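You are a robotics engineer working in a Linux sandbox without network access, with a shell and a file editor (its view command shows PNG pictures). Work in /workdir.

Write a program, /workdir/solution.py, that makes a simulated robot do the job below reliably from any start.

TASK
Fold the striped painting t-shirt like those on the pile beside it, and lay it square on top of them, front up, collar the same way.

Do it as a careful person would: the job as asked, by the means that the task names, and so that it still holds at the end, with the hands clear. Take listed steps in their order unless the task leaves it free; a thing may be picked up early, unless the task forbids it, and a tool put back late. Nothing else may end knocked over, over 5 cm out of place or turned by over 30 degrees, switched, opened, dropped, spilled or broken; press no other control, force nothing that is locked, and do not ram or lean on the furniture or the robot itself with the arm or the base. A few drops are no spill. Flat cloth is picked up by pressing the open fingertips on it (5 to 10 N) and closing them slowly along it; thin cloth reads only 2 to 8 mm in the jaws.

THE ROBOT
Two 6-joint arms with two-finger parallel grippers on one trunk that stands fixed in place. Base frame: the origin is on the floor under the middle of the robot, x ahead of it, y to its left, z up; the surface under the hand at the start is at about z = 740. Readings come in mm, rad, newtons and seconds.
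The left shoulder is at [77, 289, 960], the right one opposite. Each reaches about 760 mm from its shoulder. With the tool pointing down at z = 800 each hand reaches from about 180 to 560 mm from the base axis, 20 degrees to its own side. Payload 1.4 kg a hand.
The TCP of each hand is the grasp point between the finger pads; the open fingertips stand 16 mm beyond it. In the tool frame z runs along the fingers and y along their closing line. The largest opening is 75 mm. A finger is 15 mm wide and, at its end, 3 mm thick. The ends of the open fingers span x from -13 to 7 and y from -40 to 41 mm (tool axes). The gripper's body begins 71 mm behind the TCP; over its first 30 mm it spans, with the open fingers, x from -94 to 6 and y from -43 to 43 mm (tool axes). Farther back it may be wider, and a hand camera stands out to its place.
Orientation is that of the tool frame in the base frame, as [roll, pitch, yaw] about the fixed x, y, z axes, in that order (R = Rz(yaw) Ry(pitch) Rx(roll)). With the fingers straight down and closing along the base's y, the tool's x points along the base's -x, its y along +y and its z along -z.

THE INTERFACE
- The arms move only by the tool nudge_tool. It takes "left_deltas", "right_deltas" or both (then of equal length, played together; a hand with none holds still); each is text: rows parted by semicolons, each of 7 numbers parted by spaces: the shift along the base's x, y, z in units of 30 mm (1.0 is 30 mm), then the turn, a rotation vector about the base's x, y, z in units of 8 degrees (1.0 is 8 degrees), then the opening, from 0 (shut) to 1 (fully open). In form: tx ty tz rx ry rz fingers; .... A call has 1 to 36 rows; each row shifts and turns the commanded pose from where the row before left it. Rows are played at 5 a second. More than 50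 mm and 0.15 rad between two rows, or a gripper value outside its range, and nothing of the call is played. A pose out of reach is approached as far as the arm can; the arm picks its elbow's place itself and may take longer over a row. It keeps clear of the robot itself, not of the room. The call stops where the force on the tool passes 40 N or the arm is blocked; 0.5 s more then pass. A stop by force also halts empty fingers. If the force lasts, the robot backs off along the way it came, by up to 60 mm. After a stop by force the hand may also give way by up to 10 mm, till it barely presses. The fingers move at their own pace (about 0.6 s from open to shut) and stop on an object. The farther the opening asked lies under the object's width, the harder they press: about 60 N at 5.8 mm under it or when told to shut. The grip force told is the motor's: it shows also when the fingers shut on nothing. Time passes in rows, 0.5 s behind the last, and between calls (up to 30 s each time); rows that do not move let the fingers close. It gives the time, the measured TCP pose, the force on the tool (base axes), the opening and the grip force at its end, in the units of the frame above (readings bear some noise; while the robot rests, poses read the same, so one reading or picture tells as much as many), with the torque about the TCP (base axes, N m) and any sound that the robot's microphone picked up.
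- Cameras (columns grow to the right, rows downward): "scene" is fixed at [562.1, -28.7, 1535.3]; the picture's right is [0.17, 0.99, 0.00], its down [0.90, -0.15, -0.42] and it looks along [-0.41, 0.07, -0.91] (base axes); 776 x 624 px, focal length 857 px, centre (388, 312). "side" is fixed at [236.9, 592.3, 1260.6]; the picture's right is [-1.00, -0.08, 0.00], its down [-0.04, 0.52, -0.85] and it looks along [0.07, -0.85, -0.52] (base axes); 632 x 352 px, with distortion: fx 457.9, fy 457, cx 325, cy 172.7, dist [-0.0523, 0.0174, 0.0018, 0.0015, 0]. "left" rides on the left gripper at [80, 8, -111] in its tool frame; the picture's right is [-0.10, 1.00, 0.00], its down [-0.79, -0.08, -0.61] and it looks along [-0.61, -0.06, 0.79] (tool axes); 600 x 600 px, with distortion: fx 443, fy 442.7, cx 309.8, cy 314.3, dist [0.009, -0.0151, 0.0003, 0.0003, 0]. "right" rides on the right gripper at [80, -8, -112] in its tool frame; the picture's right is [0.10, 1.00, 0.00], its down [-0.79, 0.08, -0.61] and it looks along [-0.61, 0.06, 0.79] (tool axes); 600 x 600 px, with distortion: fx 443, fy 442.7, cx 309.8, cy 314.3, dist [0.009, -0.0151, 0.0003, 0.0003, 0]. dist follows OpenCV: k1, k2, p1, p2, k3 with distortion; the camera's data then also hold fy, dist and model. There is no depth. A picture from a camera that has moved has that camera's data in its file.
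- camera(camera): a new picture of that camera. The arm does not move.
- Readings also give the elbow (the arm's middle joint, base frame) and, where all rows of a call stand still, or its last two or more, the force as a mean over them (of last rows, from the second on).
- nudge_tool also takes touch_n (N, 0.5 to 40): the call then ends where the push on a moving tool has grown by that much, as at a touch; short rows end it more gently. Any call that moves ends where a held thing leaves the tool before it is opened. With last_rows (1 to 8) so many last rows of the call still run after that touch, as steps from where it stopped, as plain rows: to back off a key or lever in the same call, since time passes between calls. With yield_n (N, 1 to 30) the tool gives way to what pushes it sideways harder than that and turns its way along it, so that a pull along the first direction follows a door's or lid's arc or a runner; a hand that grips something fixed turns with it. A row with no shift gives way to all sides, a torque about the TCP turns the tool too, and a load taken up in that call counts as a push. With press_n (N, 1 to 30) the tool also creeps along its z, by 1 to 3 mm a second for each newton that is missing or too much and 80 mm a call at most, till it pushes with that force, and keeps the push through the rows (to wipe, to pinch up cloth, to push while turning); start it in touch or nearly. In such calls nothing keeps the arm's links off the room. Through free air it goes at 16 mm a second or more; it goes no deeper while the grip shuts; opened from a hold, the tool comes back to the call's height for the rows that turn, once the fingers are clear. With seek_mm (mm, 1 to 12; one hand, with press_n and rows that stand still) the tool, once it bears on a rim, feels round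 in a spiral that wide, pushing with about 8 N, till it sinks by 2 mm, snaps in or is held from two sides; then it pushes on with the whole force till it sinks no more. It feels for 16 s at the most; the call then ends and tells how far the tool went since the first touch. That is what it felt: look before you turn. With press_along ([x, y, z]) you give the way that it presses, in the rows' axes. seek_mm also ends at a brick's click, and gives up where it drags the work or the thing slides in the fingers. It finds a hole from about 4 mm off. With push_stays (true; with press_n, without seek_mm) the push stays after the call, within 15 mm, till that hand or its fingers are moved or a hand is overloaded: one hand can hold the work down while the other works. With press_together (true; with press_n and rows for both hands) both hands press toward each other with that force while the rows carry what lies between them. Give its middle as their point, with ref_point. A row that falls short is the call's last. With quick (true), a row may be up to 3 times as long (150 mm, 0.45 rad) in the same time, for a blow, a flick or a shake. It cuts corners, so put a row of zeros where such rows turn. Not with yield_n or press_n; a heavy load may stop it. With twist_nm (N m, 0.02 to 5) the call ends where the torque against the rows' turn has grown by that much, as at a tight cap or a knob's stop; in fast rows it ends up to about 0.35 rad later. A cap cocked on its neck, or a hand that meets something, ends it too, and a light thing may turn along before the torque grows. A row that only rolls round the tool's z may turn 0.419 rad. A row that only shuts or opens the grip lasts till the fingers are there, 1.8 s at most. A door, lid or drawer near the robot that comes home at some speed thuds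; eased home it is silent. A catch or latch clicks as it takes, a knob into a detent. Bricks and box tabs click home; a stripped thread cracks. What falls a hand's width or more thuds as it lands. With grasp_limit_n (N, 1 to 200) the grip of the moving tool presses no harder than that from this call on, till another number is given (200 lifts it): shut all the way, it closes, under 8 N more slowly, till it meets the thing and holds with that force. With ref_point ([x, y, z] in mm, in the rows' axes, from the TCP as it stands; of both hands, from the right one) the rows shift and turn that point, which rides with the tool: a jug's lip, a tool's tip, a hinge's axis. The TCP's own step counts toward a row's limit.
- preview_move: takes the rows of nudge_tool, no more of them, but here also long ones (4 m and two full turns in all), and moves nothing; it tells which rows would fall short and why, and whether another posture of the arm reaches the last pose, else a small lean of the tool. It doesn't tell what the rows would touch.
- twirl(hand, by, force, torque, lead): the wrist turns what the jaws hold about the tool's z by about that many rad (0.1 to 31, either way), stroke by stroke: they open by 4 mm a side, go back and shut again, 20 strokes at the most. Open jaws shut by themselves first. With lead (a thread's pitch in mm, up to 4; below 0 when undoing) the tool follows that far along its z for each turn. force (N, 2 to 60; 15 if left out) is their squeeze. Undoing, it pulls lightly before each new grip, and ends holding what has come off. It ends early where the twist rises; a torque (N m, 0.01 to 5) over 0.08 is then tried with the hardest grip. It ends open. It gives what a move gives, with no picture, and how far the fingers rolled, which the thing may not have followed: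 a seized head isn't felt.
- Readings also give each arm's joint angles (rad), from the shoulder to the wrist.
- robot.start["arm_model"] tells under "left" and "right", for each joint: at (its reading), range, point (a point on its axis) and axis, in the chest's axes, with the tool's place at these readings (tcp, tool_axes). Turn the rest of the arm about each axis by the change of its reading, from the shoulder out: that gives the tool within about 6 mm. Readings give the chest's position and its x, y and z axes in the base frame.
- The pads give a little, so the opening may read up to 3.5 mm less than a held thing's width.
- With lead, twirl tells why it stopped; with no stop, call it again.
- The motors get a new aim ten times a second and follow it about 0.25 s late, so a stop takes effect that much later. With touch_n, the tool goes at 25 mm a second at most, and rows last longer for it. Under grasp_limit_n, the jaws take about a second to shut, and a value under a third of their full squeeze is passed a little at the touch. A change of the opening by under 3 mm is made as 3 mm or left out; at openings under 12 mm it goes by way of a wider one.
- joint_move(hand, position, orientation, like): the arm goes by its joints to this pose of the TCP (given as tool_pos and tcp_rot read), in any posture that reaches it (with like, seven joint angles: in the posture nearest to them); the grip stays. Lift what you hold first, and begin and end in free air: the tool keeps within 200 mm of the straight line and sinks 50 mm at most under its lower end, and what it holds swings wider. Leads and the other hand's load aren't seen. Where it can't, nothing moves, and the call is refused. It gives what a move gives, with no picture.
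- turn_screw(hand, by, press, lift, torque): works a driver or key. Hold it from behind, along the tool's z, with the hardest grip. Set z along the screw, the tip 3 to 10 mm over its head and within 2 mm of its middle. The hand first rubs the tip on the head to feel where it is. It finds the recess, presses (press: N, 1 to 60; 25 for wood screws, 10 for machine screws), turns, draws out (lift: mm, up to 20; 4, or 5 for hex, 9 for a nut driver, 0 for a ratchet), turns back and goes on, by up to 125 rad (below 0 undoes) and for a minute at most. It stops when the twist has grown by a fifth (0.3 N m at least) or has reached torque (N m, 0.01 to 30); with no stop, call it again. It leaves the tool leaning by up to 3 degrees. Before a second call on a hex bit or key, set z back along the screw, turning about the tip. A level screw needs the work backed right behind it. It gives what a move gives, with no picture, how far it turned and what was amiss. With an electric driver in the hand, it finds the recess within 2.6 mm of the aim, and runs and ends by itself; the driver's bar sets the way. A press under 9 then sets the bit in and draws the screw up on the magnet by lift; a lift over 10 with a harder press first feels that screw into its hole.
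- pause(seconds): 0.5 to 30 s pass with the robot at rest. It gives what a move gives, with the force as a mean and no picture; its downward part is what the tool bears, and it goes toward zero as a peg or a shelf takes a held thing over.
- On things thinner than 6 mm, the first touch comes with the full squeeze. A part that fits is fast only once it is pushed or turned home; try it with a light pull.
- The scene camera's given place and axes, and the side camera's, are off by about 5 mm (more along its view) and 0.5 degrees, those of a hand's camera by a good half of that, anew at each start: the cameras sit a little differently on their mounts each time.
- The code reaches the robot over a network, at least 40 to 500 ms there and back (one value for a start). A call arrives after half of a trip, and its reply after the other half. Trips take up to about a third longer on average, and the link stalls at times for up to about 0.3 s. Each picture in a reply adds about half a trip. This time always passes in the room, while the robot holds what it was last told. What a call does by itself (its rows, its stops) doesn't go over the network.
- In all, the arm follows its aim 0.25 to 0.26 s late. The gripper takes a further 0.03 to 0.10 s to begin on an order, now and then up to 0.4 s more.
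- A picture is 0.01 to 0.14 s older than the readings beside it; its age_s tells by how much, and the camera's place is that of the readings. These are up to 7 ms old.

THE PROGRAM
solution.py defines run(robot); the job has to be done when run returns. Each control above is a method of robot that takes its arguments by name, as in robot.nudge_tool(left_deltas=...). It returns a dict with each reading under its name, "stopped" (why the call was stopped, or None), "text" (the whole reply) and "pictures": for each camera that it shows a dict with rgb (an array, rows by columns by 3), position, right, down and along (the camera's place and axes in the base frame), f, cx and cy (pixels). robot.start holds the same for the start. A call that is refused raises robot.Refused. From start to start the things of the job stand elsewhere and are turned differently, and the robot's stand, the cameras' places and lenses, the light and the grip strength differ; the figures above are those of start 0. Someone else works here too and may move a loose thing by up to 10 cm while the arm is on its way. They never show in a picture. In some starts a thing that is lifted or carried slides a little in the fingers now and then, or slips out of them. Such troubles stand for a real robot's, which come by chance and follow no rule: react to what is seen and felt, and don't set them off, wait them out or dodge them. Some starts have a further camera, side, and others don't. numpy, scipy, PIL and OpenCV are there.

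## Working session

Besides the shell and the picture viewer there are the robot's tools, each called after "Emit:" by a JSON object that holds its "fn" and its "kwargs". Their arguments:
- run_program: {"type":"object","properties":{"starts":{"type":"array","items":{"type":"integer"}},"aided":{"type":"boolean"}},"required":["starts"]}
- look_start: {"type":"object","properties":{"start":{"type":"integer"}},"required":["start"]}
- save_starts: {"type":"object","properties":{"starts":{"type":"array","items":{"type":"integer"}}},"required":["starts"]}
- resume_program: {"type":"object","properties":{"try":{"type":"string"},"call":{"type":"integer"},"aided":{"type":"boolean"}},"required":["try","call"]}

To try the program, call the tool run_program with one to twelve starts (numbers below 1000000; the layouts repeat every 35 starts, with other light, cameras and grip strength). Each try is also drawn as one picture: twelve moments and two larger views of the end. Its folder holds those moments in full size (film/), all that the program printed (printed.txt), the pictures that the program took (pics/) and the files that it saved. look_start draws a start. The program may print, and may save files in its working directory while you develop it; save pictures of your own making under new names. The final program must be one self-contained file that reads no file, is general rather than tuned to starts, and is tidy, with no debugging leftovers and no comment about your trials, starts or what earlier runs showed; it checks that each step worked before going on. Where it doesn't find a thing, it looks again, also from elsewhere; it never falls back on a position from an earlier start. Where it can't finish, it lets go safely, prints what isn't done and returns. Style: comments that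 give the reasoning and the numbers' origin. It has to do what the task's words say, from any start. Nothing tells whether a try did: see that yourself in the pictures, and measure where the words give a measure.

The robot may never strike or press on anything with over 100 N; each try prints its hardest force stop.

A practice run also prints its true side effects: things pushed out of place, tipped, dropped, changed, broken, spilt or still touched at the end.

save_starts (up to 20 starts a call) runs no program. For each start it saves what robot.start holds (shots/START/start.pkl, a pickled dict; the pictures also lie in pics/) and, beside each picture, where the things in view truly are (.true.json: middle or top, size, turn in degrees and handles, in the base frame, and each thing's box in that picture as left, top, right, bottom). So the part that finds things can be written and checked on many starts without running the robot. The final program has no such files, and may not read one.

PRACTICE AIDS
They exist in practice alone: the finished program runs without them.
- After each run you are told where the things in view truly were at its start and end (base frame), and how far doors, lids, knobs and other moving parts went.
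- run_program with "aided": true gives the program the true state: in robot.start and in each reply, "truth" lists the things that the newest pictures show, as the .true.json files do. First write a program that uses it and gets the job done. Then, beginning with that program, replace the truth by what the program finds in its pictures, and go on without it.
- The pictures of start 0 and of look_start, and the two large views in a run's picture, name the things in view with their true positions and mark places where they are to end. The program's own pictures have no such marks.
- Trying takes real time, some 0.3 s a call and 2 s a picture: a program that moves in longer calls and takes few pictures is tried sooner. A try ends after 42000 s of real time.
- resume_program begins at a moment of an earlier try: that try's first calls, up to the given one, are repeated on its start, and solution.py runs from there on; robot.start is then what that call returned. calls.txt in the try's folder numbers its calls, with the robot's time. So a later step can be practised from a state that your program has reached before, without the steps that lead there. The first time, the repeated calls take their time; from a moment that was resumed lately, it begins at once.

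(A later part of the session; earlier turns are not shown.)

```bash
cd /workdir && cat dev/a4.py
```

```text
"""Fold a t-shirt like those on the pile beside it, and lay it square on top of them.

1. The hand cameras find the flat shirt and the pile. The shirt's outline, seen in several
   postures, also tells how far each hand truly is from its readings.
2. Both hands lift the shirt by one fold line and lay it down face down, that side folded in.
3. They fold the other side in, which leaves a strip as wide as the pile.
4. Cloth stays square only between two hands, and the left one does not reach the pile. So
   the pile is slid in line with the strip.
5. The strip is drawn on to the pile by its shoulders and folded in half there. A finished
   packet would crumple where it is pinched, and leave its lowest layers behind.
6. A collar that has curled is stroked flat, and the pile is slid back to where it stood.
"""
import contextlib
import re

import cv2
import numpy as np
from scipy.linalg import block_diag
from scipy.spatial.transform import Rotation
import os, time, pickle                                                                 #DEV
np.set_printoptions(suppress=True, precision=1, linewidth=200)                          #DEV
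SID = int(os.getcwd().split('start')[-1].split('_')[0]) if 'start' in os.getcwd() else -1   #DEV
def log(*a):                                                                            #DEV
    with open('log.txt', 'a') as f: print(*a, file=f)                                   #DEV

# Units: mm, degrees and newtons. Whatever comes in pairs is in the order left, right.
HANDS = ("left", "right")
LEFT, RIGHT, BOTH = 0, 1, slice(None)
TABLE = 740.0       # height of the table top, from the robot's description
TIP = 16.0          # the fingertips stand this far beyond the TCP
OPEN = 75.0         # largest opening of the jaws, as described
CALL_ROWS = 36      # most rows of one call
UP = np.array([0.0, 0.0, 1.0])


class Trouble(Exception):
    """A step did not work out; the message says what is wrong."""


def heading(angle):
    """Level unit vector at this angle from the base's x axis."""
    return np.array([np.cos(np.radians(angle)), np.sin(np.radians(angle))])


def angle_of(vector):
    """The reverse of heading."""
    return np.degrees(np.arctan2(vector[..., 1], vector[..., 0]))


def at(xy, z):
    """Level points lifted to the height z."""
    xy = np.asarray(xy, float)[..., :2]
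    return np.concatenate([xy, np.broadcast_to(z, xy.shape[:-1])[..., None]], -1)


def dot(a, b):
    return (a * b).sum(-1, keepdims=True)


def unit(vector):
    return vector / np.sqrt(dot(vector, vector))


def spin(vector):
    """Rotation matrices for an array of rotation vectors (rad)."""
    matrices = Rotation.from_rotvec(np.reshape(vector, (-1, 3))).as_matrix()
    return matrices.reshape(np.shape(vector) + (3,))


# --------------------------------------------------------------------------------------
# A model of the arms, to choose hand orientations that reach and that keep clear
# --------------------------------------------------------------------------------------

# The state of a hand is a row of ten numbers: the fingertips' place, three angles, the gap
# of the jaws and the force that it exerts. With yaw, pitch and roll at 0 the fingers point
# down and close along y. Pitch swings them forward, roll then swings them to the left.
XYZ, ANGLES, GAP, PUSH = slice(0, 3), slice(3, 6), 6, slice(7, 10)
FINGERS_DOWN = np.diag([-1.0, 1.0, -1.0])

BASES = np.array([[60.0, 300.0, 960.0], [60.0, -300.0, 960.0]])   # on the first joints' axes
UPPER_ARM, FOREARM = 264.0, 252.2
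STIFFNESS = np.array([75, 70, 70, 20, 20, 10.0])  # N m/rad, measured by pressing on the table

# Balls (x, y, z, radius; tool axes) round the fingers, the gripper's body and its camera,
# from the robot's description. The radii up the arm are judged from pictures.
TOOL_BALLS = np.array([
    [-3, 0, 8, 22], [-15, 0, -25, 30], [-10, 28, -50, 22], [-10, -28, -50, 22],
    [-12, 22, -85, 24], [-12, -22, -85, 24], [-76, 22, -85, 24], [-76, -22, -85, 24],
    [-44, 0, -125, 34], [35, 0, -125, 10], [86, 0, -118, 24]], float)
RADII = np.r_[TOOL_BALLS[:, 3], 38, 36, 44, 38, 36, 40, 56, 47, 42]
FINGER_BALLS, HAND_BALLS = 4, 14         # so many of them make the fingers, and the whole hand
STAND_FRONT, STAND_TOP = 155.0, 850.0    # edge of the platform that carries the arms


def tool_axes(angles):
    """Rotation matrices of the tool for an array of (yaw, pitch, roll)."""
    yaw, pitch, roll = np.reshape(angles, (-1, 3)).T
    turned = Rotation.from_euler("yxz", np.c_[-pitch, roll, yaw], degrees=True).as_matrix()
    return (turned @ FINGERS_DOWN).reshape(np.shape(angles) + (3,))


def posture(tcp, axes):
    """Inverse kinematics of both arms: a point on each joint's axis, those axes, and how
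    far the joints stay inside their ranges (rad). Lengths and ranges are those of
    robot.start["arm_model"]."""
    x, z = axes[..., 0], axes[..., 2]
    wrist = tcp - 166 * z - 44 * x
    out = unit((wrist - BASES) * [1, 1, 0])
    across = np.cross(UP, out)
    link = unit(z - dot(z, across) * across)
    wrist_axis = np.cross(link, across)
    shoulder, fore = BASES + 20 * out, wrist - 74 * link

    def tilt(vector):
        return np.arctan2(dot(vector, out), vector[..., 2:])

    span = np.sqrt(dot(fore - shoulder, fore - shoulder))
    cosine = (UPPER_ARM ** 2 + span ** 2 - FOREARM ** 2) / (2 * UPPER_ARM * span)
    q2 = tilt(fore - shoulder) - np.arccos(np.clip(cosine, -1, 1))
    elbow = shoulder + UPPER_ARM * (np.sin(q2) * out + np.cos(q2) * UP)
    q3 = (tilt(fore - elbow) - q2 + 1.243) % (2 * np.pi) - 1
    q4 = (tilt(link) - q2 - q3 + np.pi) % (2 * np.pi) - np.pi
    q5 = np.arcsin(dot(z, across))
    q6 = np.arctan2(dot(np.cross(wrist_axis, x), z), -dot(wrist_axis, x))
    slack = np.concatenate([2.0 - q2, q2 + 1.5, 2.85 - q3, 1.54 - abs(q4), 1.5 - abs(q5),
                            2.06 - abs(q6), (505 - span) / 100], -1)
    points = np.stack([BASES + 0 * out, shoulder, elbow, fore, wrist, wrist], -2)
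    return points, np.stack([UP + 0 * out, across, across, across, wrist_axis, z], -2), slack


def levers_of(tcp, axes):
    """The joints' axes, and how far the TCP moves (mm/rad) as each of them turns."""
    points, joint_axes, _ = posture(tcp, axes)
    return joint_axes, np.cross(joint_axes, tcp[..., None, :] - points)


# Each joint stands a little off its reading. The TCP is still read well in front of its own
# shoulder, and the worse the more the posture differs from this one.
HOME_LEVERS = levers_of(np.array([[430.0, 280, 850], [430.0, -280, 850]]),
                        np.array([FINGERS_DOWN] * 2))[1]


class Arms:
    """Plays paths of both hands, given as true fingertip places."""

    def __init__(self, robot):
        self.robot = robot
        self.reading = robot.start
        # What the readings miss, for each hand: six joint offsets (rad), a shift in base
        # axes, and a shift of the camera on its mount. They are found from pictures.
        self.errors = np.zeros((2, 12))
        self.holding = False
        self.resume(self.widths())

    def measured(self):
        """TCPs and tool axes as the motors tell them."""
        tcp = np.array([self.reading[hand + "_tool_pos"] for hand in HANDS], float)
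        angles = [self.reading[hand + "_tcp_rot"] for hand in HANDS]
        return tcp, Rotation.from_euler("xyz", angles).as_matrix()

    def widths(self):
        return np.array([self.reading[hand + "_width"] for hand in HANDS])

    def misreading(self, joint_axes, levers):
        """True less read turn and TCP. Pictures tell little of a plain shift in height."""
        offsets = self.errors[:, :6, None]
        shift = (offsets * (levers - HOME_LEVERS)).sum(-2) + at(self.errors[:, 6:9], 0)
        return (offsets * joint_axes).sum(-2), shift

    def pose(self):
        """True fingertip places and tool axes."""
        tcp, axes = self.measured()
        turn, shift = self.misreading(*levers_of(tcp, axes))
        axes = spin(turn) @ axes
        return tcp + shift + TIP * axes[..., 2], axes

    def resume(self, gaps):
        """Go on from where the hands are, as the robot does at the start and after a stop."""
        self.sent = self.measured()
        tips, axes = self.pose()
        pitch, roll, yaw = Rotation.from_matrix(axes @ FINGERS_DOWN).as_euler("yxz", degrees=True).T
        self.state = np.c_[tips, yaw, -pitch, roll, np.clip(gaps, 0, OPEN), 0 * tips]

    def command(self, states):
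        """The poses to ask for. The joints are springs, so a push is made by
        asking for the pose that they will give way from under just that force."""
        axes = tool_axes(states[..., ANGLES])
        tcp = states[..., XYZ] - TIP * axes[..., 2]
        joint_axes, levers = levers_of(tcp, axes)
        turn, shift = self.misreading(joint_axes, levers)
        tip_levers = levers + np.cross(joint_axes, TIP * axes[..., None, :, 2])
        give = dot(tip_levers / 1000, states[..., None, PUSH]) / STIFFNESS[:, None]
        return (tcp - shift + (give * levers).sum(-2),
                spin((give * joint_axes).sum(-2) - turn) @ axes)

    def clearances(self, states):
        """Room left at the joint limits (0.01 rad), and to the platform, the table and the
        other arm (mm)."""
        tcp, axes = self.command(states)
        points, joint_axes, slack = posture(tcp, axes)
        shoulder, elbow, fore, wrist = (points[..., k, :] for k in (1, 2, 3, 4))
        bulge = np.cross(unit(fore - elbow), joint_axes[..., 1, :])   # the forearm is bowed
        links = [wrist, wrist + 66 * joint_axes[..., 4, :], fore]
        links += [fore + k * ((elbow - fore) / 4 + 15 * bulge) for k in (1, 2, 3)]
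        links += [elbow + k * (shoulder - elbow) / 4 for k in (0, 1, 2)]
        tool = tcp[..., None, :] + TOOL_BALLS[:, :3] @ np.swapaxes(axes, -1, -2)
        balls = np.concatenate([tool, np.stack(links, -2)], -2)
        apart = balls[..., LEFT, :, None, :] - balls[..., RIGHT, None, :, :]
        between = (np.sqrt((apart ** 2).sum(-1)) - RADII[:, None] - RADII).min(-1)
        hand, body = balls[..., :HAND_BALLS, :], TOOL_BALLS[FINGER_BALLS:]
        ahead, above = hand[..., 0] - STAND_FRONT, hand[..., 2] - STAND_TOP
        stand = np.where((ahead > 0) & (above > 0), np.hypot(ahead, above),
                         np.maximum(ahead, above)) - RADII[:HAND_BALLS]
        upward = tool_axes(states[..., ANGLES])[..., 2, :]
        table = states[..., 2:3] - TABLE + upward @ (body[:, :3] - TIP * UP).T - body[:, 3]
        flat = states.shape[:-2] + (-1,)
        return 100 * slack.reshape(flat), stand.reshape(flat), table.reshape(flat), between

    def ease(self, path, tied=True, spare=0):
        """Turn the hands along a path as little and as smoothly as reach and clearance
        allow (Gauss-Newton). A tied path goes on from the present state; one that is not
        is turned all alike."""
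        count = len(path)
        # Open or pressing fingers near the table keep their yaw, and above all their roll.
        low = (path[..., 2] < TABLE + 20) & (path[..., GAP] > 0) | (path[..., PUSH] @ UP < 0)
        weights = np.where(low[..., None], [10.0, 1.0, 400.0], 1.0)
        steps = (np.eye(count) - np.eye(count, k=-1))[0 if tied else 1:]
        stay = np.diag(weights.ravel()) + np.kron(steps.T @ steps, np.eye(6)) * (6 if tied else 1e4)
        probes = np.r_[np.zeros((1, 6)), np.eye(6) / 2].reshape(7, 1, 2, 3)

        def shortfalls(changes, parting):
            trial = np.repeat(path[None], len(changes), 0)
            trial[..., ANGLES] += changes
            # The margins cover the centimetre by which the soft arms miss their aim.
            margins = (8, 12 + spare, 14, 16 + spare)
            rooms = zip(self.clearances(trial), margins, (14, 7, 7, parting))
            return np.concatenate([weight * np.maximum(margin - room, 0)
                                   for room, margin, weight in rooms], -1)

        change = np.zeros(count * 6)
        # Reach comes first: the arms are parted only once both have a sensible posture.
        for parting in (0, 0, 0, 0.5, 1, 2) + (4,) * 14:
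            lack = shortfalls(change.reshape(count, 2, 3) + probes, parting)
            slope = (2 * (lack[1:] - lack[0])).transpose(1, 0, 2)
            normal = stay + block_diag(*(slope @ slope.transpose(0, 2, 1)))
            step = np.linalg.solve(normal, stay @ change + (slope @ lack[0, ..., None]).ravel())
            trials = change - np.outer([1, 0.5, 0.2, 0.05], np.clip(step, -15, 15))
            costs = (shortfalls(trials.reshape(-1, count, 2, 3), parting) ** 2).sum((1, 2))
            change = trials[np.argmin(costs + (trials @ stay * trials).sum(1))]
        eased = path.copy()
        eased[..., ANGLES] += change.reshape(count, 2, 3)
        return eased

    def plan(self, goals):
        """States, one for each row, from the present one through the goals. A row turns by
        8 degrees at most."""
        path = [self.state]
        for goal, step, rows in goals:
            way = np.nan_to_num(goal - path[-1])
            rows = max(rows, np.linalg.norm(way[:, XYZ], axis=1).max() / step,
                       np.linalg.norm(way[:, ANGLES], axis=1).max() / 8)
            rows = int(np.ceil(rows))
            path += list(path[-1] + way * np.linspace(1 / rows, 1, rows)[:, None, None])
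        return np.array(path[1:])

    def rows_for(self, path, split=True):
        """A path as rows of nudge_tool (row, hand, 7 numbers), and each row's place in it."""
        rows, places = [], []
        tcp, axes = self.sent
        for place, (goal_tcp, goal_axes) in enumerate(zip(*self.command(path))):
            shift = goal_tcp - tcp
            turn = Rotation.from_matrix(goal_axes @ np.swapaxes(axes, 1, 2)).as_rotvec()
            # A row may be 50 mm and 0.15 rad long; its units are 30 mm and 8 degrees.
            parts = 1 + split * int(max(np.linalg.norm(shift, axis=1).max() / 49.5,
                                        np.linalg.norm(turn, axis=1).max() / 0.148))
            rows += [np.c_[shift / 30 / parts, np.degrees(turn) / 8 / parts,
                           np.clip(path[place, :, GAP] / OPEN, 0, 1)]] * parts
            places += [place] * parts
            tcp, axes = goal_tcp, goal_axes
        return np.array(rows), places

    def objection(self, path):
        """Whether a path would fall short. Where room is tight, the robot's preview decides."""
        _, stand, _, between = self.clearances(path)
        if min(stand.min(), between.min()) > 40:
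            return False
        # The preview takes long rows, but no more of them than a move does.
        sparse, _ = self.rows_for(path[::-1 - len(path) // CALL_ROWS][::-1], split=False)
        text = self.robot.preview_move(**as_text(sparse))["text"]
        if "fall short" in text: log('   PREVIEW', text[:300])                           #DEV
        return "fall short" in text

    def move(self, *goals, tag=''):
        """Go through the goals. Each time the robot finds the way too tight, beforehand or
        on the way, the rest is eased again with more room to spare."""
        path, spare = self.plan(goals), 0
        for _ in range(7):
            eased = self.ease(path, spare=spare)
            if spare < 20 and self.objection(eased):
                spare += 11
                continue
            rooms = [r.min(-1) for r in self.clearances(eased)]; self.tag = tag          #DEV
            bad = any(r.min() < m for r, m in zip(rooms, (2, 3, 5, 8)))                  #DEV
            log('!!' if bad else '..', tag, 'slack/stand/table/gap', np.array([r.min() for r in rooms]).round(), 'spare', spare, 'of', len(path), 'end', eased[-1][:, :6].round().ravel())  #DEV
            cut = self.play(eased)
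            if cut is None:
                return
            path = eased[min(cut + 1, len(path) - 1):]
            if "would meet" in self.reading["text"]:
                spare += 11
                if spare > 45:
                    break
        raise Trouble("a place is out of reach")

    def play(self, path):
        """Play a path. A row that falls short, or cloth that gives way between closing
        fingers, ends a call without harm: then the place where it ended is returned."""
        rows, places = self.rows_for(path)
        for first in range(0, len(rows), CALL_ROWS):
            t0 = time.time()                                                             #DEV
            self.reading = self.robot.nudge_tool(**as_text(rows[first:first + CALL_ROWS]))
            r = self.reading; ex = [l for l in r['text'].split('\n') if l and not l.startswith(('time_s', 'left_', 'right_', 'chest', 'left joints', 'right joints', 'stops so', 'truth'))]  #DEV
            log('[%s] rows %d t=%.1f real %.0f' % (self.tag, len(rows[first:first + 36]), r['time_s'], time.time() - t0), 'STOPPED ' + r['stopped'] if r['stopped'] else '', ex or '')   #DEV
            stopped = self.reading["stopped"] or ""
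            end = re.search(r"(?:stopped in|out of reach.*?) row (\d+)",
                            stopped + self.reading["text"])
            if stopped or end:
                cut = places[min(first + int(end[1]), len(rows)) - 1] if end else 0
                self.resume(path[cut, :, GAP])
                log('     CUT', cut, 'tips', self.pose()[0].ravel(), 'w', self.widths())   #DEV
                if stopped and "left the tool" not in stopped:
                    raise Trouble("a move was stopped: " + stopped)
                if not stopped and path[cut, :, PUSH].any():      # the push is still asked for
                    self.sent, self.state = self.command(path[cut]), path[cut]
            else:
                cut = None
            # Jaws that have lost the cloth read 0.0.
            if self.holding and self.widths().min() < 0.4:
                self.resume(0 * self.widths())
                raise Trouble("the shirt slipped out of the fingers")
            if cut is not None:
                return cut
        self.sent, self.state = self.command(path[-1]), path[-1]
        log('     off', (self.pose()[0] - self.state[:, XYZ]).ravel(), 'F', r['left_contact_force'], r['right_contact_force'], 'w', self.widths())   #DEV
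        return None


def as_text(rows):
    """Rows as the arguments of nudge_tool."""
    return {hand + "_deltas": ";".join(" ".join("%.4f" % x for x in row) for row in rows[:, k])
            for k, hand in enumerate(HANDS)}


def aim(tip=None, yaw=None, pitch=None, roll=None, gap=None, push=None, hand=BOTH,
        step=45.0, rows=1):
    """A goal for Arms.move. What is left out stays as it is. Step is the longest way of
    one row (0.2 s), and rows is the least number of them."""
    goal = np.full((2, 10), np.nan)
    for column, value in zip((XYZ, 3, 4, 5, GAP, PUSH), (tip, yaw, pitch, roll, gap, push)):
        if value is not None:
            goal[hand, column] = value
    return goal, step, rows
```

```bash
cd /workdir && sed -n 215,440p dev/f20.py
```

```text
    spots = np.array([shape.edge(*line) for line in zip(near, inward)]) + depth * inward
    log('    edge moved', ((spots - near) * inward).sum(1) - depth)                       #DEV

    def check(views):
        log('    HOVER agree %.2f %.2f' % agreement(table_map(views, arms.errors, TABLE + 5), shape.region))   #DEV
        if DRY: return spots                                                             #DEV
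        if agreement(table_map(views, arms.errors, TABLE + 5), shape.region)[1] < 0.75:
            raise Trouble("the shirt has been moved")
        return spots

    shift = (sweep + np.reshape(extra, (-1, 1))) * inward
    return pinch(arms, spots, angles, gap, force, via, check, shift, **retry) + sweep * inward


def release(arms, sweep=(0, 0)):
    """Open a little, so that the fingers miss the table, slip off the cloth and rise."""
    arms.holding = False
    pics(arms, 'scene', 'left', 'right')                                                 #DEV
    tips = arms.state[:, XYZ] + at(sweep, 0)
    arms.move(aim(gap=28), aim(tips, step=14), aim(tips + 70 * UP), tag='release')


def let_go(arms):
    """From anywhere: set down what is held, open, and rise clear of the things. Whatever
    stops one of these moves, the others are still tried."""
    tips = arms.state[:, XYZ] + 8 * UP
    if arms.holding:
        tips[:, 2] = np.minimum(tips[:, 2], PILE_TOP + 40)
    arms.holding = False
    lifted = at(tips, np.maximum(tips[:, 2], PILE_TOP + 100))
    for goal in (aim(tips, push=0, step=25, rows=2), aim(gap=40, rows=2), aim(lifted, step=25)):
        with contextlib.suppress(Trouble, arms.robot.Refused):
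            arms.move(goal, tag='let go')


def slide_shirt(arms, pose, shift, inner):
    """Draw the flat shirt along under the open fingers, held as near the hem as the table
    allows. Friction holds the soft arms back by a twentieth of the way."""
    lines = [placed([(a, side) for a in range(28, 300, 4)], pose) for side in (135, -135)]
    spots = np.array([line[np.argmax(line[:, 0] + shift[0] > inner)] for line in lines])
    ends, low = spots + 1.05 * shift, TABLE + 7
    log('    SLIDE', shift, spots.ravel())                                               #DEV
    arms.move(aim(at(spots + [40, 0], 860), [-10, 10], -20, 0, 50), aim(at(spots, low + 20)),
              aim(at(spots, low), push=-5 * UP, rows=3), aim(), aim(at(ends, low), step=10), aim(),
              aim(at(ends, low + 20), push=0, rows=3), aim(at(ends + [70, 0], 880)), tag='slide')
    if DRY: TRUE[:2] += shift                                                            #DEV


def stroke_collar(arms, pile):
    """Brush a curled collar forward with the right hand's open fingers, pitched for their tips
    to lead. They pass a centimetre above the new top, so as not to drag it along."""
    def spot(way, height, **more):
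        return aim(at(placed((way, 0), pile), PILE_TOP + height), pile[2], 30, 0, 66, hand=RIGHT,
                   **more)

    arms.move(spot(-15, 110), tag='to stroke')
    skim(arms, [[spot(-15, 45, step=25)], [spot(0, 35, step=10)],
                [spot(70, 35, step=14), spot(135, 35, step=20), spot(145, 110)]])


def lay_down(length, drag):
    """(way, height) of the hands that lay a hanging cloth flat. It hangs as a chain whose
    pull is the friction (0.5) of the part that lies, and is dragged a little to stay taut."""
    part = np.array([0.06, 0.15, 0.26, 0.38, 0.5, 0.66])
    pull, hanging = 0.5 * part * length, (1 - part) * length
    way = part * length + pull * np.arcsinh(hanging / pull) + drag * np.minimum(1, 2 * part)
    return zip(way, np.hypot(hanging, pull) - pull)


def trail(length, lift):
    """How far the end of a dragged strip trails the hands that hold it at the lift. It
    hangs as that chain does, with a friction of 0.6; its stiffness adds 32 mm."""
    hanging = np.arange(50, length - 5)
    pull = 0.6 * (length - hanging)
    return np.interp(lift, np.hypot(hanging, pull) - pull,
                     length - hanging + pull * np.arcsinh(hanging / pull)) + 32


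# --------------------------------------------------------------------------------------
# Moving the pile
# --------------------------------------------------------------------------------------

TURN_Y = -205.0       # the pile is turned here, as far right as the left hand reaches it
# The fingertips push on the lower shirt, which bears the rest: at half its height, and
# 11 mm inside its outline, since the rounded edge gives no hold.
PILE_FOOT, PILE_INSET = TABLE + 11, 11.0


def skim(arms, legs):
    """Go close above the table, in legs of one or more goals. The arms sag by anything up to
    a centimetre, while the tips have only 6 mm each way between digging into the table and
    riding over the lower shirt. So each leg is raised by what the readings show the last
    one to lack. The first leg is in free air; the left tips are raised little beyond what
    that one asks, since they would take the edge of the shirt up with them. Returns how far
    a further leg would be raised."""
    lift, most = np.zeros((2, 10)), None
    for goals in legs:
        arms.move(*[(goal + lift, step, rows) for goal, step, rows in goals], tag='skim')
        log('    SKIM want', goals[-1][0][:, 2], 'lift', lift[:, 2], 'tips', arms.pose()[0].ravel())    #DEV
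        lack = np.nan_to_num(goals[-1][0][:, 2] - arms.pose()[0][:, 2])
        most = [lack[LEFT] + 2, 14] if most is None else most
        lift[:, 2] = np.clip(lift[:, 2] + lack, -8, most)
    return lift[:, 2]


def push_pile(arms, pile, goal):
    """The right hand pushes the pile sideways with both fingers, whose tips lead. Their
    face is 7 mm from the TCP."""
    way = np.sign(goal[1] - pile[1])

    def spot(pose, room, z, **more):
        tip = placed((3, -way * (pile[4] / 2 - PILE_INSET + 7 + room)), pose)
        return aim(at(tip, z), pose[2] - 90 * way, hand=RIGHT, **more)

    arms.move(spot(pile, 45, 900, pitch=0, roll=0, gap=OPEN), spot(pile, 40, 810, pitch=-15),
              spot(pile, 40, PILE_FOOT + 5, rows=3), tag='to push')
    poses = np.linspace(pile, goal, 2 + int(abs(goal[1] - pile[1]) / 50))
    lift = skim(arms, [[spot(pile, 20, PILE_FOOT + 5, step=10)]]
                + [[spot(pose, 0, PILE_FOOT, step=18)] for pose in poses])[RIGHT]
    arms.move(spot(goal, 35, PILE_FOOT + lift + 12, step=20), spot(goal, 45, 880), tag='pushed')
    FAKE['pile'] = np.array(goal)                                                        #DEV


def carry_pile(arms, poses, squeeze):
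    """Both hands clamp the pile by its sides and slide it through the poses. The left wrist
    cannot turn the upright side of its fingers to the pile. Their other sides slope by 30
    degrees, so that hand leans further than that, for its tips to lead. As the pile turns,
    it leans a little more, which keeps its wrist off the right arm."""
    def sides(pose, room, z, squeeze=0, **more):
        left, right = pose[4] / 2 - PILE_INSET + room + np.array([3, 7])
        push = np.outer([-squeeze, squeeze], at(heading(pose[2] + 90), 0))
        return aim(at(placed([(0, left), (0, -right)], pose), z),
                   pose[2] - np.array([172, 90]), [0, -12], [40 + pose[2] / 30, 0], [0, OPEN],
                   push, **more)

    first, last = poses[0], poses[-1]
    # A pose every 6 degrees keeps the hands on their circle round the pile's middle.
    between = [a + (b - a) * part for a, b in zip(poses, poses[1:])
               for part in np.linspace(0, 1, 2 + int(abs(b - a)[2] / 6))[1:]]
    arms.move(sides(first, 52, 900), sides(first, 38, 810), sides(first, 38, PILE_FOOT + 5, rows=3),
              tag='to clamp')
    # Under the squeeze the left hand is apt to ride up and the right one to sag.
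    foot = PILE_FOOT + np.array([-2, 1])
    closing = [[sides(first, 19, PILE_FOOT + 5, step=10)], [sides(first, 0, foot, step=10)],
               [sides(first, 0, foot, squeeze, rows=3)]]
    sliding = [[sides(pose, 0, foot, squeeze, step=14) for pose in leg]
               for leg in np.array_split(between, 1 + len(between) // 6)]
    foot = foot + skim(arms, closing + sliding)
    # The pile's friction holds the soft arms back; the readings tell by how much.
    lag = at(arms.state[:, XYZ] - arms.pose()[0], 0)
    arms.move(aim(arms.state[:, XYZ] + lag, rows=2), aim(), tag='lag')
    pics(arms, 'scene', 'side'); truth('turned')                                         #DEV
    arms.move(sides(last, 0, foot, rows=3), sides(last, 34, foot + 3, step=12),
              sides(last, 42, 810), sides(last, 52, 890), tag='unclamp')
    FAKE['pile'] = np.array(last)                                                        #DEV


# --------------------------------------------------------------------------------------
# The job
# --------------------------------------------------------------------------------------

class Job:
    """The steps in their order. Each looks for itself, so that it can be tried again."""

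    def __init__(self, robot):
        self.arms = Arms(robot)
        self.pile = None      # where the pile was last seen
        self.home = None      # where it stood before it was moved
        self.frame = None     # where the first fold is laid: (x, y) at the collar, and angle
        self.strip = None     # the shirt's shape with both sides folded in
        self.region = None    # the map's cells that it takes, while it lies beside the pile
        self.inner = None     # the least x at which fingers press on the table

    def attempt(self, step, tries=3):
        """Try a step till it works, letting go after each failure. A picture that lacks
        what is measured in it is such a failure too."""
        for _ in range(tries):
            try:
                return step()
            except (Trouble, self.arms.robot.Refused, ValueError, IndexError) as trouble:
                log('TROUBLE', step.__name__, repr(trouble)); pics(self.arms, 'scene', 'side', 'left', 'right')   #DEV
                reason = str(trouble)
                let_go(self.arms)
        raise Trouble(reason)

    def grips(self, pose):
        """Two points of the right fold line, each 33 mm from its end: cloth that hangs farther
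        beyond a grip curls under. The fold comes to lie a few millimetres outside them."""
        return placed([(33, 4 - self.pile[4] / 2), (398, 11 - self.pile[4] / 2)], pose)

    def place_shirt(self):
        """Find both things, and slide the shirt till the hands reach its right fold line."""
        for _ in range(3):
            pose, views = find_shirt(self.arms)
            self.pile = find_pile(self.arms, filled(placed(SHIRT, pose)), self.pile)
            pile = placed(FOLDED * self.pile[3:], self.pile)
            if self.frame is None:
                # The table is taken to end 45 mm short of the nearest thing on it. The near
                # sleeve will reach 300 mm from the fold. Below x = 218 a hand would meet the
                # platform. The fold is laid askew, which brings its collar nearer.
                edge = min(placed(SHIRT, pose)[:, 0].min(), pile[:, 0].min()) - 45
                self.inner = max(218, edge + 20)
                self.frame = np.array([max(537, edge + 315), -12, -13])
            shifts = np.moveaxis(np.mgrid[-140:141:4, -140:141:4], 0, -1).reshape(-1, 2)
            near, far = (grip + shifts - BASES[RIGHT, :2] for grip in self.grips(pose))
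            room = placed(SHIRT, pose)[:, 1].min() + shifts[:, 1] - pile[:, 1].max()
            # The right hand presses well up to 578 mm out. The left wrist must stay 80 mm
            # short of the right arm's plane, where that elbow is, and within its own reach.
            beyond = dot(near, heading(angle_of(far) + 90).T)[:, 0]
            near_x, near_y = (near + BASES[RIGHT, :2]).T
            lack = np.maximum([np.hypot(*far.T) - 578, 3 * (80 - beyond), -160 - near_y,
                               5 * (self.inner - near_x), 5 * (15 - room)], 0)
            # Cloth follows well toward the hem; sideways it is more apt to ruck.
            shift = shifts[((lack ** 2).sum(0) + shifts ** 2 @ [0.02, 0.4]).argmin()]
            log('    PLACE', shift, 'lack', lack[:, (shifts == shift).all(1)].ravel())   #DEV
            if np.hypot(*shift) < 28:       # so little the hands make up for by leaning
                return pose, views
            slide_shirt(self.arms, pose, shift, self.inner)
        raise Trouble("the shirt stays out of reach")

    def fold_first_side(self):
        """Lift the shirt by its right fold line, turn it a quarter, and lay it down away
        from the robot. It then lies face down, collar to the right, that side folded in."""
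        arms = self.arms
        pose, views = self.place_shirt()
```

```bash
cd /workdir && cat dev/h31.py; echo ------; cat dev/measure.py; echo ------; cat dev/h30.py; cat dev/build4.sh; cat dev/strip.py
```

```text
import pickle,numpy as np
np.set_printoptions(suppress=True,precision=1,linewidth=220)
D={**pickle.load(open('/workdir/dev/feata.pkl','rb')),**pickle.load(open('/workdir/dev/featb.pkl','rb'))}
rows=[];names=[];P=[]
for d,f in sorted(D.items()):
    A=[e for e in f['track'] if e['after']]; B=[e for e in f['track'] if not e['after']][-1]
    def prof(e,p):
        a=np.radians(p[2]); q=(e['pts']-p[:2])@np.array([[np.cos(a),-np.sin(a)],[np.sin(a),np.cos(a)]])
        s=lambda x:np.r_[0,q[abs(q[:,0]-x)<8,1]]
        return np.ptp(q[:,1]),max(np.ptp(s(x)) for x in range(-40,60,10)),q[:,1].max(),-q[:,1].min(),np.ptp(s(-75)),np.ptp(s(65))
    c=prof(A[0],B['pile']); e=prof(A[-1],A[-1]['pile']); w=np.diff(f['sides'],axis=1)[:,0]
    rows.append([*c,e[1],w[0:2].mean(),w[3:6].mean(),w[8:11].mean(),w[-4:-1].mean(),f['cuff'][0],f['cuff'][1],f['w1'][-1],f['calls']]); names.append(d[5:8]+' '+d[-3:])
    for a,b in zip(A,A[1:]):
        if abs(a['pile'][1]-b['pile'][1])>60 and abs(a['pile'][2])<30: P.append((names[-1],a['pile'][:3],b['pile'][:3]-a['pile'][:3],f['track'][0]['pile'][:3],np.degrees(f['E'][1,:6])))
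R=np.array(rows); cols='bbox bulge left right wFold wSh endB sSh sChest sMid sHem cuffX cuffY hem1 calls'.split()
print('       ',' '.join('%6s'%c for c in cols))
for i in np.argsort(R[:,1]+R[:,6]): print(names[i],' '.join('%6.0f'%x for x in R[i]))
print('mean   ',' '.join('%6.1f'%x for x in R.mean(0))); print('sd     ',' '.join('%6.1f'%x for x in R.std(0)))
C=np.corrcoef(R.T)
for k in(0,1,6): print(cols[k],{c:float(round(x,2)) for c,x in zip(cols,C[k])})
pickle.dump((names,R,cols,P),open('/tmp/h31.pkl','wb'))
------
"""measure.py RUN: outline of the finished shirt against the true upper pile shirt -> /tmp/a.png"""
import sys,re
head=open('/workdir/dev/rebuild.py').read().split('A=[];B=[]')[0].replace('final_v2','final_v3')
exec(head)
END={339:(335,-426,-91),340:(327,-377,-91),341:(325,-383,-89),342:(360,-424,-89),343:(374,-470,-88),344:(337,-424,-90),
     345:(384,-474,-88),346:(326,-376,-90),347:(337,-521,-90),348:(392,-471,-92),349:(331,-377,-89),350:(338,-427,-90)}
if os.path.exists('/tmp/end.json'): END.update({int(k):v for k,v in json.load(open('/tmp/end.json')).items()})
L=[]
for d in sys.argv[1:]:
    sid=int(d.split('start')[-1])
    F=sorted(f for f in glob.glob(d+'/pics/*.png') if not f.split('/')[-1].startswith('000'))
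    groups=[(f,F[i+1]) for i,f in enumerate(F) if f.endswith('left.png')]
    tips=[view(g[0]).tcp[2] for g in groups]; hov=[i for i,t in enumerate(tips) if t<830]
    cal=[view(f) for g in groups[hov[0]-3:hov[0]] for f in g]; E=np.zeros((2,12))
    pose=search(table_map(cal[:2],E,TABLE+2),SHIRT,range(-180,180,6)); pose,E=fit_shirt(cal,*fit_shirt(cal,pose,E)); pose,E=fit_shirt(cal+[view(f,46) for f in groups[hov[0]]],pose,E)
    x,y,a=END[sid]; P=np.array([x,y,a+89.])
    vs=[view(f) for f in F[-2:]]; z=797
    reg=cloth_region(table_map(vs,E,z),P[:2]); pts=local(GRID[reg>0],P)
    lo,hi=pts.min(0),pts.max(0)
    mid=[np.ptp(pts[abs(pts[:,0]-s)<4,1]) for s in (-70,0,60)]
    print(sid,'size %.0f x %.0f'%tuple(hi-lo),'widths',np.round(mid),'| beyond edge: collar %+.0f fold %+.0f left %+.0f right %+.0f'%(hi[0]-114.5,-lo[0]-114.5,hi[1]-94.5,-lo[1]-94.5))
    im=top(vs,E,z); sc=1.4
    X,Y=np.meshgrid(150-np.arange(420)/sc,135-np.arange(378)/sc,indexing='ij'); Q=(placed(np.dstack([X,Y]).reshape(-1,2),P).reshape(420,378,2)-CORNER)/CELL
    t=cv2.remap(np.ascontiguousarray(im),np.float32(Q[...,1]),np.float32(Q[...,0]),cv2.INTER_CUBIC)
    for m,c in((0,(0,255,0)),(15,(0,255,255))):
        cv2.rectangle(t,(int((135-94.5-m)*sc),int((150-114.5-m)*sc)),(int((135+94.5+m)*sc),int((150+114.5+m)*sc)),c,1)
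    cv2.putText(t,str(sid),(3,14),0,.55,(0,255,255),1); L.append(t)
while len(L)%4: L.append(0*L[0])
cv2.imwrite('/tmp/a.png',np.vstack([np.hstack(L[i:i+4]) for i in range(0,len(L),4)]))
------
"""return pushes in dev logs: drift, angles, hand offsets, forces"""
import glob,re,numpy as np,sys
np.set_printoptions(suppress=True,precision=1,linewidth=220)
num=lambda s:[float(x) for x in re.findall(r'-?\d+\.?\d*',s.replace('nan','0'))]
rows=[];names=[]
for d in sorted(sum([glob.glob(p) for p in sys.argv[1:]],[])):
    try: L=open(d+'/log.txt').read().split('\n')
    except: continue
    done=[i for i,l in enumerate(L) if 'TRUTH done' in l]
    pz=[num([x for x in L[i-4:i] if x.startswith('     off')][-1])[:6] for i,l in enumerate(L) if l.startswith('    GRIP')]
    for i,l in enumerate(L):
        if not l.startswith('.. to push'): continue
        try:
            e=[k for k in range(i,len(L)) if L[k].startswith('.. pushed')][0]
            low0=num([x for x in L[:i] if 'TRUTH pile  low' in x][-1]); up0=num([x for x in L[:i] if 'TRUTH pile t up' in x][-1])
            low1=num([x for x in L[e:] if 'TRUTH pile  low' in x][0]); up1=num([x for x in L[e:] if 'TRUTH pile t up' in x][0])
            offs=np.array([num(L[k])[:12] for k in range(i+2,e) if L[k].startswith('     off')]); sk=np.array([num(L[k])[-6:] for k in range(i,e) if 'SKIM' in L[k]])
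        except Exception as x: continue
        if not done or i<done[0] or abs(low1[1]-low0[1])<60: continue
        rows.append([low1[1]-low0[1],low1[0]-low0[0],up1[0]-up0[0],low0[3]+91,low1[3]+91,up1[3]+89,low0[0]-up0[0],offs[-1,3],sk[-1,3]-sk[1,3],sk[2:,5].min(),sk[2:,5].max(),offs[2:,10].max(),offs[2:,11].max(),*[p[5] for p in (pz[0],pz[1],pz[-1])]]); names.append(d[5:8]+' '+d[-3:])
R=np.array(rows); cols='dy dxLow dxUp a0 a1 aUp1 lowOff offx handdx zmin zmax Fy Fz pz1 pz2 pz3'.split()
print('       ',' '.join('%6s'%c for c in cols))
for n,r in zip(names,R): print(n,' '.join('%6.0f'%x if j<13 else '%6.1f'%x for j,x in enumerate(r)))
print('mean   ',' '.join('%6.1f'%x for x in R.mean(0))); print('sd     ',' '.join('%6.1f'%x for x in R.std(0)))
C=np.corrcoef(R.T)[1]; print({c:round(x,2) for c,x in zip(cols,C)})
cd /workdir; cat dev/a4.py dev/s4.py dev/$1 > solution.py
"""strip.py fN.py OUT : the tidy program, without the #DEV lines and the tags"""
import sys,re
s=''.join(open('/workdir/dev/'+f).read() for f in ('a4.py','s4.py',sys.argv[1]))
s='\n'.join(l for l in s.split('\n') if not l.rstrip().endswith('#DEV'))
s=re.sub(r",\s*tag='[^']*'",'',s)
s=re.sub(r'\n{4,}','\n\n\n',s).rstrip()+'\n'
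open(sys.argv[2],'w').write(s)
```

```bash
cd /workdir && python3 dev/h30.py 'runs/035_*' 'runs/034_*' 'runs/033_*' 2>&1 | tail -45; ls runs | tail -80 | tr '\n' ' '
```

```text
            dy  dxLow   dxUp     a0     a1   aUp1 lowOff   offx handdx   zmin   zmax     Fy     Fz    pz1    pz2    pz3
035 184   -120      7      9      5      1     -3     12      2     10    749    755      5      1   -1.6    5.2    0.2
035 229   -272     18     21      3      0     -2     13      2     13    750    752      5     -0   -2.5    4.8   -0.1
035 237   -224     14     17      4     -1     -3     16     -2      9    750    752      4     -1   -3.0    5.3   -1.2
035 239   -240     11     12      7      0     -1     15      4     14    750    751      4     -0    0.7    5.2    2.1
035 284   -178     11     12      7      0     -1     15      1     12    749    752      4      0   -3.0    3.7   -1.6
035 287   -175      2      4      5      0      0     14      5      8    751    753      5      0   -5.6    0.2   -4.0
035 316   -224     10     11      4      0     -2     15      2      3    750    752      4     -0   -1.8    4.0   -0.7
035 319   -179     10     12      5      0     -1     14     -0     12    751    753      7     -1   -2.8    5.4   -1.3
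035 331   -270     12     10      5      3      1     14     12     16    750    754      6      6   -0.4    7.5    1.1
035 333   -322     21     22      5      0     -1     13      3     11    750    753      4      3   -3.1    4.3   -0.2
035 334   -272     21     24      4      0     -2     15     -0     10    749    752      4      0   -2.2    4.1   -0.0
035 506   -277      9     10      4      0     -2     17     -2      7    750    752      4      0   -1.1    6.8    1.4
mean    -229.4   12.2   13.7    4.8    0.2   -1.4   14.4    2.2   10.5  749.9  752.6    4.8    0.7   -2.2    4.7   -0.4
sd        55.1    5.4    5.8    1.1    0.9    1.1    1.3    3.6    3.2    0.6    1.1    0.8    2.0    1.5    1.7    1.5
{'dy': np.float64(-0.72), 'dxLow': np.float64(1.0), 'dxUp': np.float64(0.97), 'a0': np.float64(-0.29), 'a1': np.float64(-0.13), 'aUp1': np.float64(-0.18), 'lowOff': np.float64(-0.07), 'offx': np.float64(-0.16), 'handdx': np.float64(0.22), 'zmin': np.float64(-0.2), 'zmax': np.float64(-0.25), 'Fy': np.float64(-0.29), 'Fz': np.float64(0.12), 'pz1': np.float64(0.15), 'pz2': np.float64(0.26), 'pz3': np.float64(0.35)}
029_start238 029_start241 029_start287 029_start302 029_start316 029_start320 030_start184 030_start209 030_start229 030_start233 030_start237 030_start238 030_start241 030_start287 030_start302 030_start316 030_start320 030_start323 031_start184 031_start229 031_start237 031_start287 031_start316 031_start323 031_start501 031_start502 031_start503 031_start504 031_start505 031_start506 032_start505 033_start505 034_start327 034_start328 034_start329 034_start330 034_start331 034_start332 034_start333 034_start334 034_start335 034_start336 034_start337 034_start338 035_start184 035_start229 035_start237 035_start239 035_start284 035_start287 035_start316 035_start319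 035_start331 035_start333 035_start334 035_start506 036_start339 036_start340 036_start341 036_start342 036_start343 036_start344 036_start345 036_start346 036_start347 036_start348 036_start349 036_start350 037_start351 037_start352 037_start353 037_start354 037_start355 037_start356 037_start357 037_start358 037_start359 037_start360 037_start361 037_start362 
```

```bash
cd /workdir && python3 dev/h31.py
```

```text
          bbox  bulge   left  right  wFold    wSh   endB    sSh sChest   sMid   sHem  cuffX  cuffY   hem1  calls
035 334    192    182     91    100    183    180    180    177    175    175    174   -332    113    248      0
035 184    186    183     99     87    178    182    184    175    171    163    172   -329    130    246      4
037 361    189    183     89    101    179    178    186    170    169    169    166   -328    111    247      5
035 229    193    185     93     99    184    184    186    178    174    173    173   -333    116    250      6
035 316    192    188     93     99    176    185    184    179    170    165    173   -327    129    248      6
034 329    188    185     94     94    182    180    187    178    175    175    175   -329    107    240      4
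031 316    185    183     86     98    182    164    190    183    177    158    168   -322    147    233      5
034 337    186    185     96     91    181    155    190    180    175    173    182   -325    120    232      6
037 351    196    193    104     92    178    194    188    173    168    156    168   -325    133    234      6
030 316    191    190     84    107    188    172    194    181    175    174    179   -329    112    244      6
036 347    196    192    105     91    178    194    192    182    174    158    173   -326    135    253      8
034 338    193    193     88    105    181    163    192    175    173    170    175   -324    111    248      8
035 287    192    192    108     84    184    187    194    179    177    176    181   -330    109    246      4
036 340    194    190    100     94    180    192    196    174    163    161    170   -329    134    253      6
035 333    205    196    101    103    179    190    191    184    177    163    167   -333    135    254      5
031 184    196    194     99     97    188    192    193    173    174    174    184   -330    110    244      4
037 358    192    192    100     93    181    186    195    171    169    169    181   -332    114    242      8
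030 233    192    192     95     98    184    159    196    186    179    172    177   -325    128    240      5
037 359    196    194     93    104    187    183    195    173    173    171    174   -330    107    250      5
037 354    206    195     94    112    193    193    195    183    170    163    171   -324    139    248      5
037 355    203    196     98    105    187    194    194    180    173    165    168   -327    139    249      5
035 237    199    194    100     99    183    194    198    183    173    160    171   -319    140    252      4
035 331    198    195    104     95    180    180    199    167    164    160    169   -329    129    252     10
031 504    198    198    103     95    188    191    197    174    172    175    174   -327    106    245      4
036 342    198    198    103     95    180    195    197    181    173    161    172   -325    134    243      5
030 323    228    201    128    101      0    204    194    177    175    173    182   -332    118    245      5
031 237    222    199    131     91      0    206    196    176    177    171    176   -331    127    255      5
031 505    200    198    100    101    191    195    198    180    180    181    183   -328    112    235      4
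030 209    202    198     99    102    190    194    199    178    177    179    185   -325    109    252      5
031 229    195    194     97     98    181    161    204    179    176    167    172   -325    144    254      5
036 345    199    199     95    104    187    160    199    180    176    170    178   -327    120    240      4
030 320    198    198     93    105    192    166    201    182    182    180    174   -326    107    246      5
030 238    203    200     96    106    184    200    199    184    180    177    181   -324    117    238      4
037 353    202    202    100    102    185    194    198    179    168    163    174   -323    134    251      4
031 323    237    206    145     93      0    215    194    183    182    175    184   -329    118    239      5
037 352    205    203    104    101    181    193    198    180    177    170    175   -331    115    244      8
030 241    228    213    142     87      0    213    189    176    174    172    172   -328    106    249      5
031 503    205    201    101    104    191    196    201    186    179    173    172   -322    131    249      4
030 237    211    200    104    106    188    204    202    179    175    166    177   -326    127    252      4
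036 339    205    202    100    105    187    195    200    174    176    176    183   -331    111    245      5
034 333    203    202    105     98    178    202    200    189    181    177    171   -333    137    241      6
034 327    202    202    104     98    188    184    201    174    175    175    175   -330    106    243      4
036 341    201    201    107     94    184    196    202    174    164    163    172   -326    134    249      5
036 350    229    204    123    106      0    211    199    175    175    174    177   -328    112    247      5
034 335    201    200    103     98    190    193    204    184    183    181    182   -331    113    248      5
035 239    206    202    105    101    195    149    203    176    169    165    178   -319    136    250      8
031 506    204    202    104    100    188    190    202    175    173    169    176   -330    115    240      8
031 501    235    219    130    105      0    215    187    176    175    172    173   -328    113    245      5
034 332    204    202     99    105    189    195    204    178    175    173    173   -329    106    238      4
030 302    205    204    103    103    181    201    202    181    177    163    169   -325    131    232      4
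036 348    212    205    110    102    183    199    202    183    178    175    173   -332    119    244      4
035 506    207    204    107    100    189    197    204    172    168    166    173   -333    132    249      5
034 336    203    203    104     99    190    165    205    179    173    169    175   -324    126    249      5
031 502    231    214    125    105      0    219    194    175    174    174    174   -328    104    243      5
036 346    204    204    102    101    186    201    204    179    172    166    171   -332    127    248      5
036 349    226    209    119    107      0    216    199    178    177    176    182   -327    111    247      5
034 334    218    211    115    103    202    199    200    183    179    175    172   -326    128    248      5
036 343    206    206    103    103    183    201    206    185    182    176    183   -323    117    237      0
030 229    214    208    119     94    187    208    204    186    177    165    171   -327    143    251      5
031 287    209    208    113     96    192    202    207    188    182    177    177   -329    124    248      5
034 328    211    208    108    104    193    201    208    188    182    177    183   -327    129    239      4
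030 287    210    209    111     99    189    203    209    186    179    169    175   -328    137    252      5
035 284    235    215    141     93      0    215    204    184    178    172    180   -325    125    246      5
030 184    220    218    122     98    201    203    202    182    176    172    172   -330    114    248      5
037 357    209    208    108    100    203    161    212    178    181    183    186   -335    107    252      4
036 344    212    211    113     99    194    202    210    175    168    166    174   -331    129    252      7
035 319    213    212    113    101    189    201    210    165    163    159    154   -320    133    247      7
037 362    239    215    140     99      0    215    211    182    179    179    177   -327    107    249      5
034 331    223    220    116    107    196    195    206    176    172    164    173   -328    137    250      6
037 360    217    216    110    107    201    204    214    190    186    178    187   -332    119    250      3
037 356    239    219    146     93      0    223    212    183    178    174    177   -330    119    233      9
034 330    234    419    419   -185      0    408    209    181    180    179    184   -328    108    249      5
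mean     206.6  203.6  111.1   95.5  155.4  195.0  198.7  179.1  175.0  170.6  175.3 -327.7  122.0  245.9    5.1
sd        13.9   27.2   39.1   33.7   69.7   30.1    7.4    5.0    4.8    6.4    5.6    3.4   11.6    5.7    1.6
bbox {'bbox': 1.0, 'bulge': 0.51, 'left': 0.54, 'right': -0.21, 'wFold': -0.78, 'wSh': 0.59, 'endB': 0.44, 'sSh': 0.16, 'sChest': 0.28, 'sMid': 0.28, 'sHem': 0.18, 'cuffX': -0.1, 'cuffY': -0.17, 'hem1': 0.09, 'calls': 0.04}
bulge {'bbox': 0.51, 'bulge': 1.0, 'left': 0.97, 'right': -0.91, 'wFold': -0.38, 'wSh': 0.91, 'endB': 0.39, 'sSh': 0.12, 'sChest': 0.2, 'sMid': 0.22, 'sHem': 0.2, 'cuffX': -0.04, 'cuffY': -0.16, 'hem1': 0.08, 'calls': 0.01}
endB {'bbox': 0.44, 'bulge': 0.39, 'left': 0.26, 'right': -0.12, 'wFold': 0.03, 'wSh': 0.26, 'endB': 1.0, 'sSh': 0.28, 'sChest': 0.28, 'sMid': 0.22, 'sHem': 0.2, 'cuffX': 0.0, 'cuffY': 0.08, 'hem1': 0.11, 'calls': 0.06}
```

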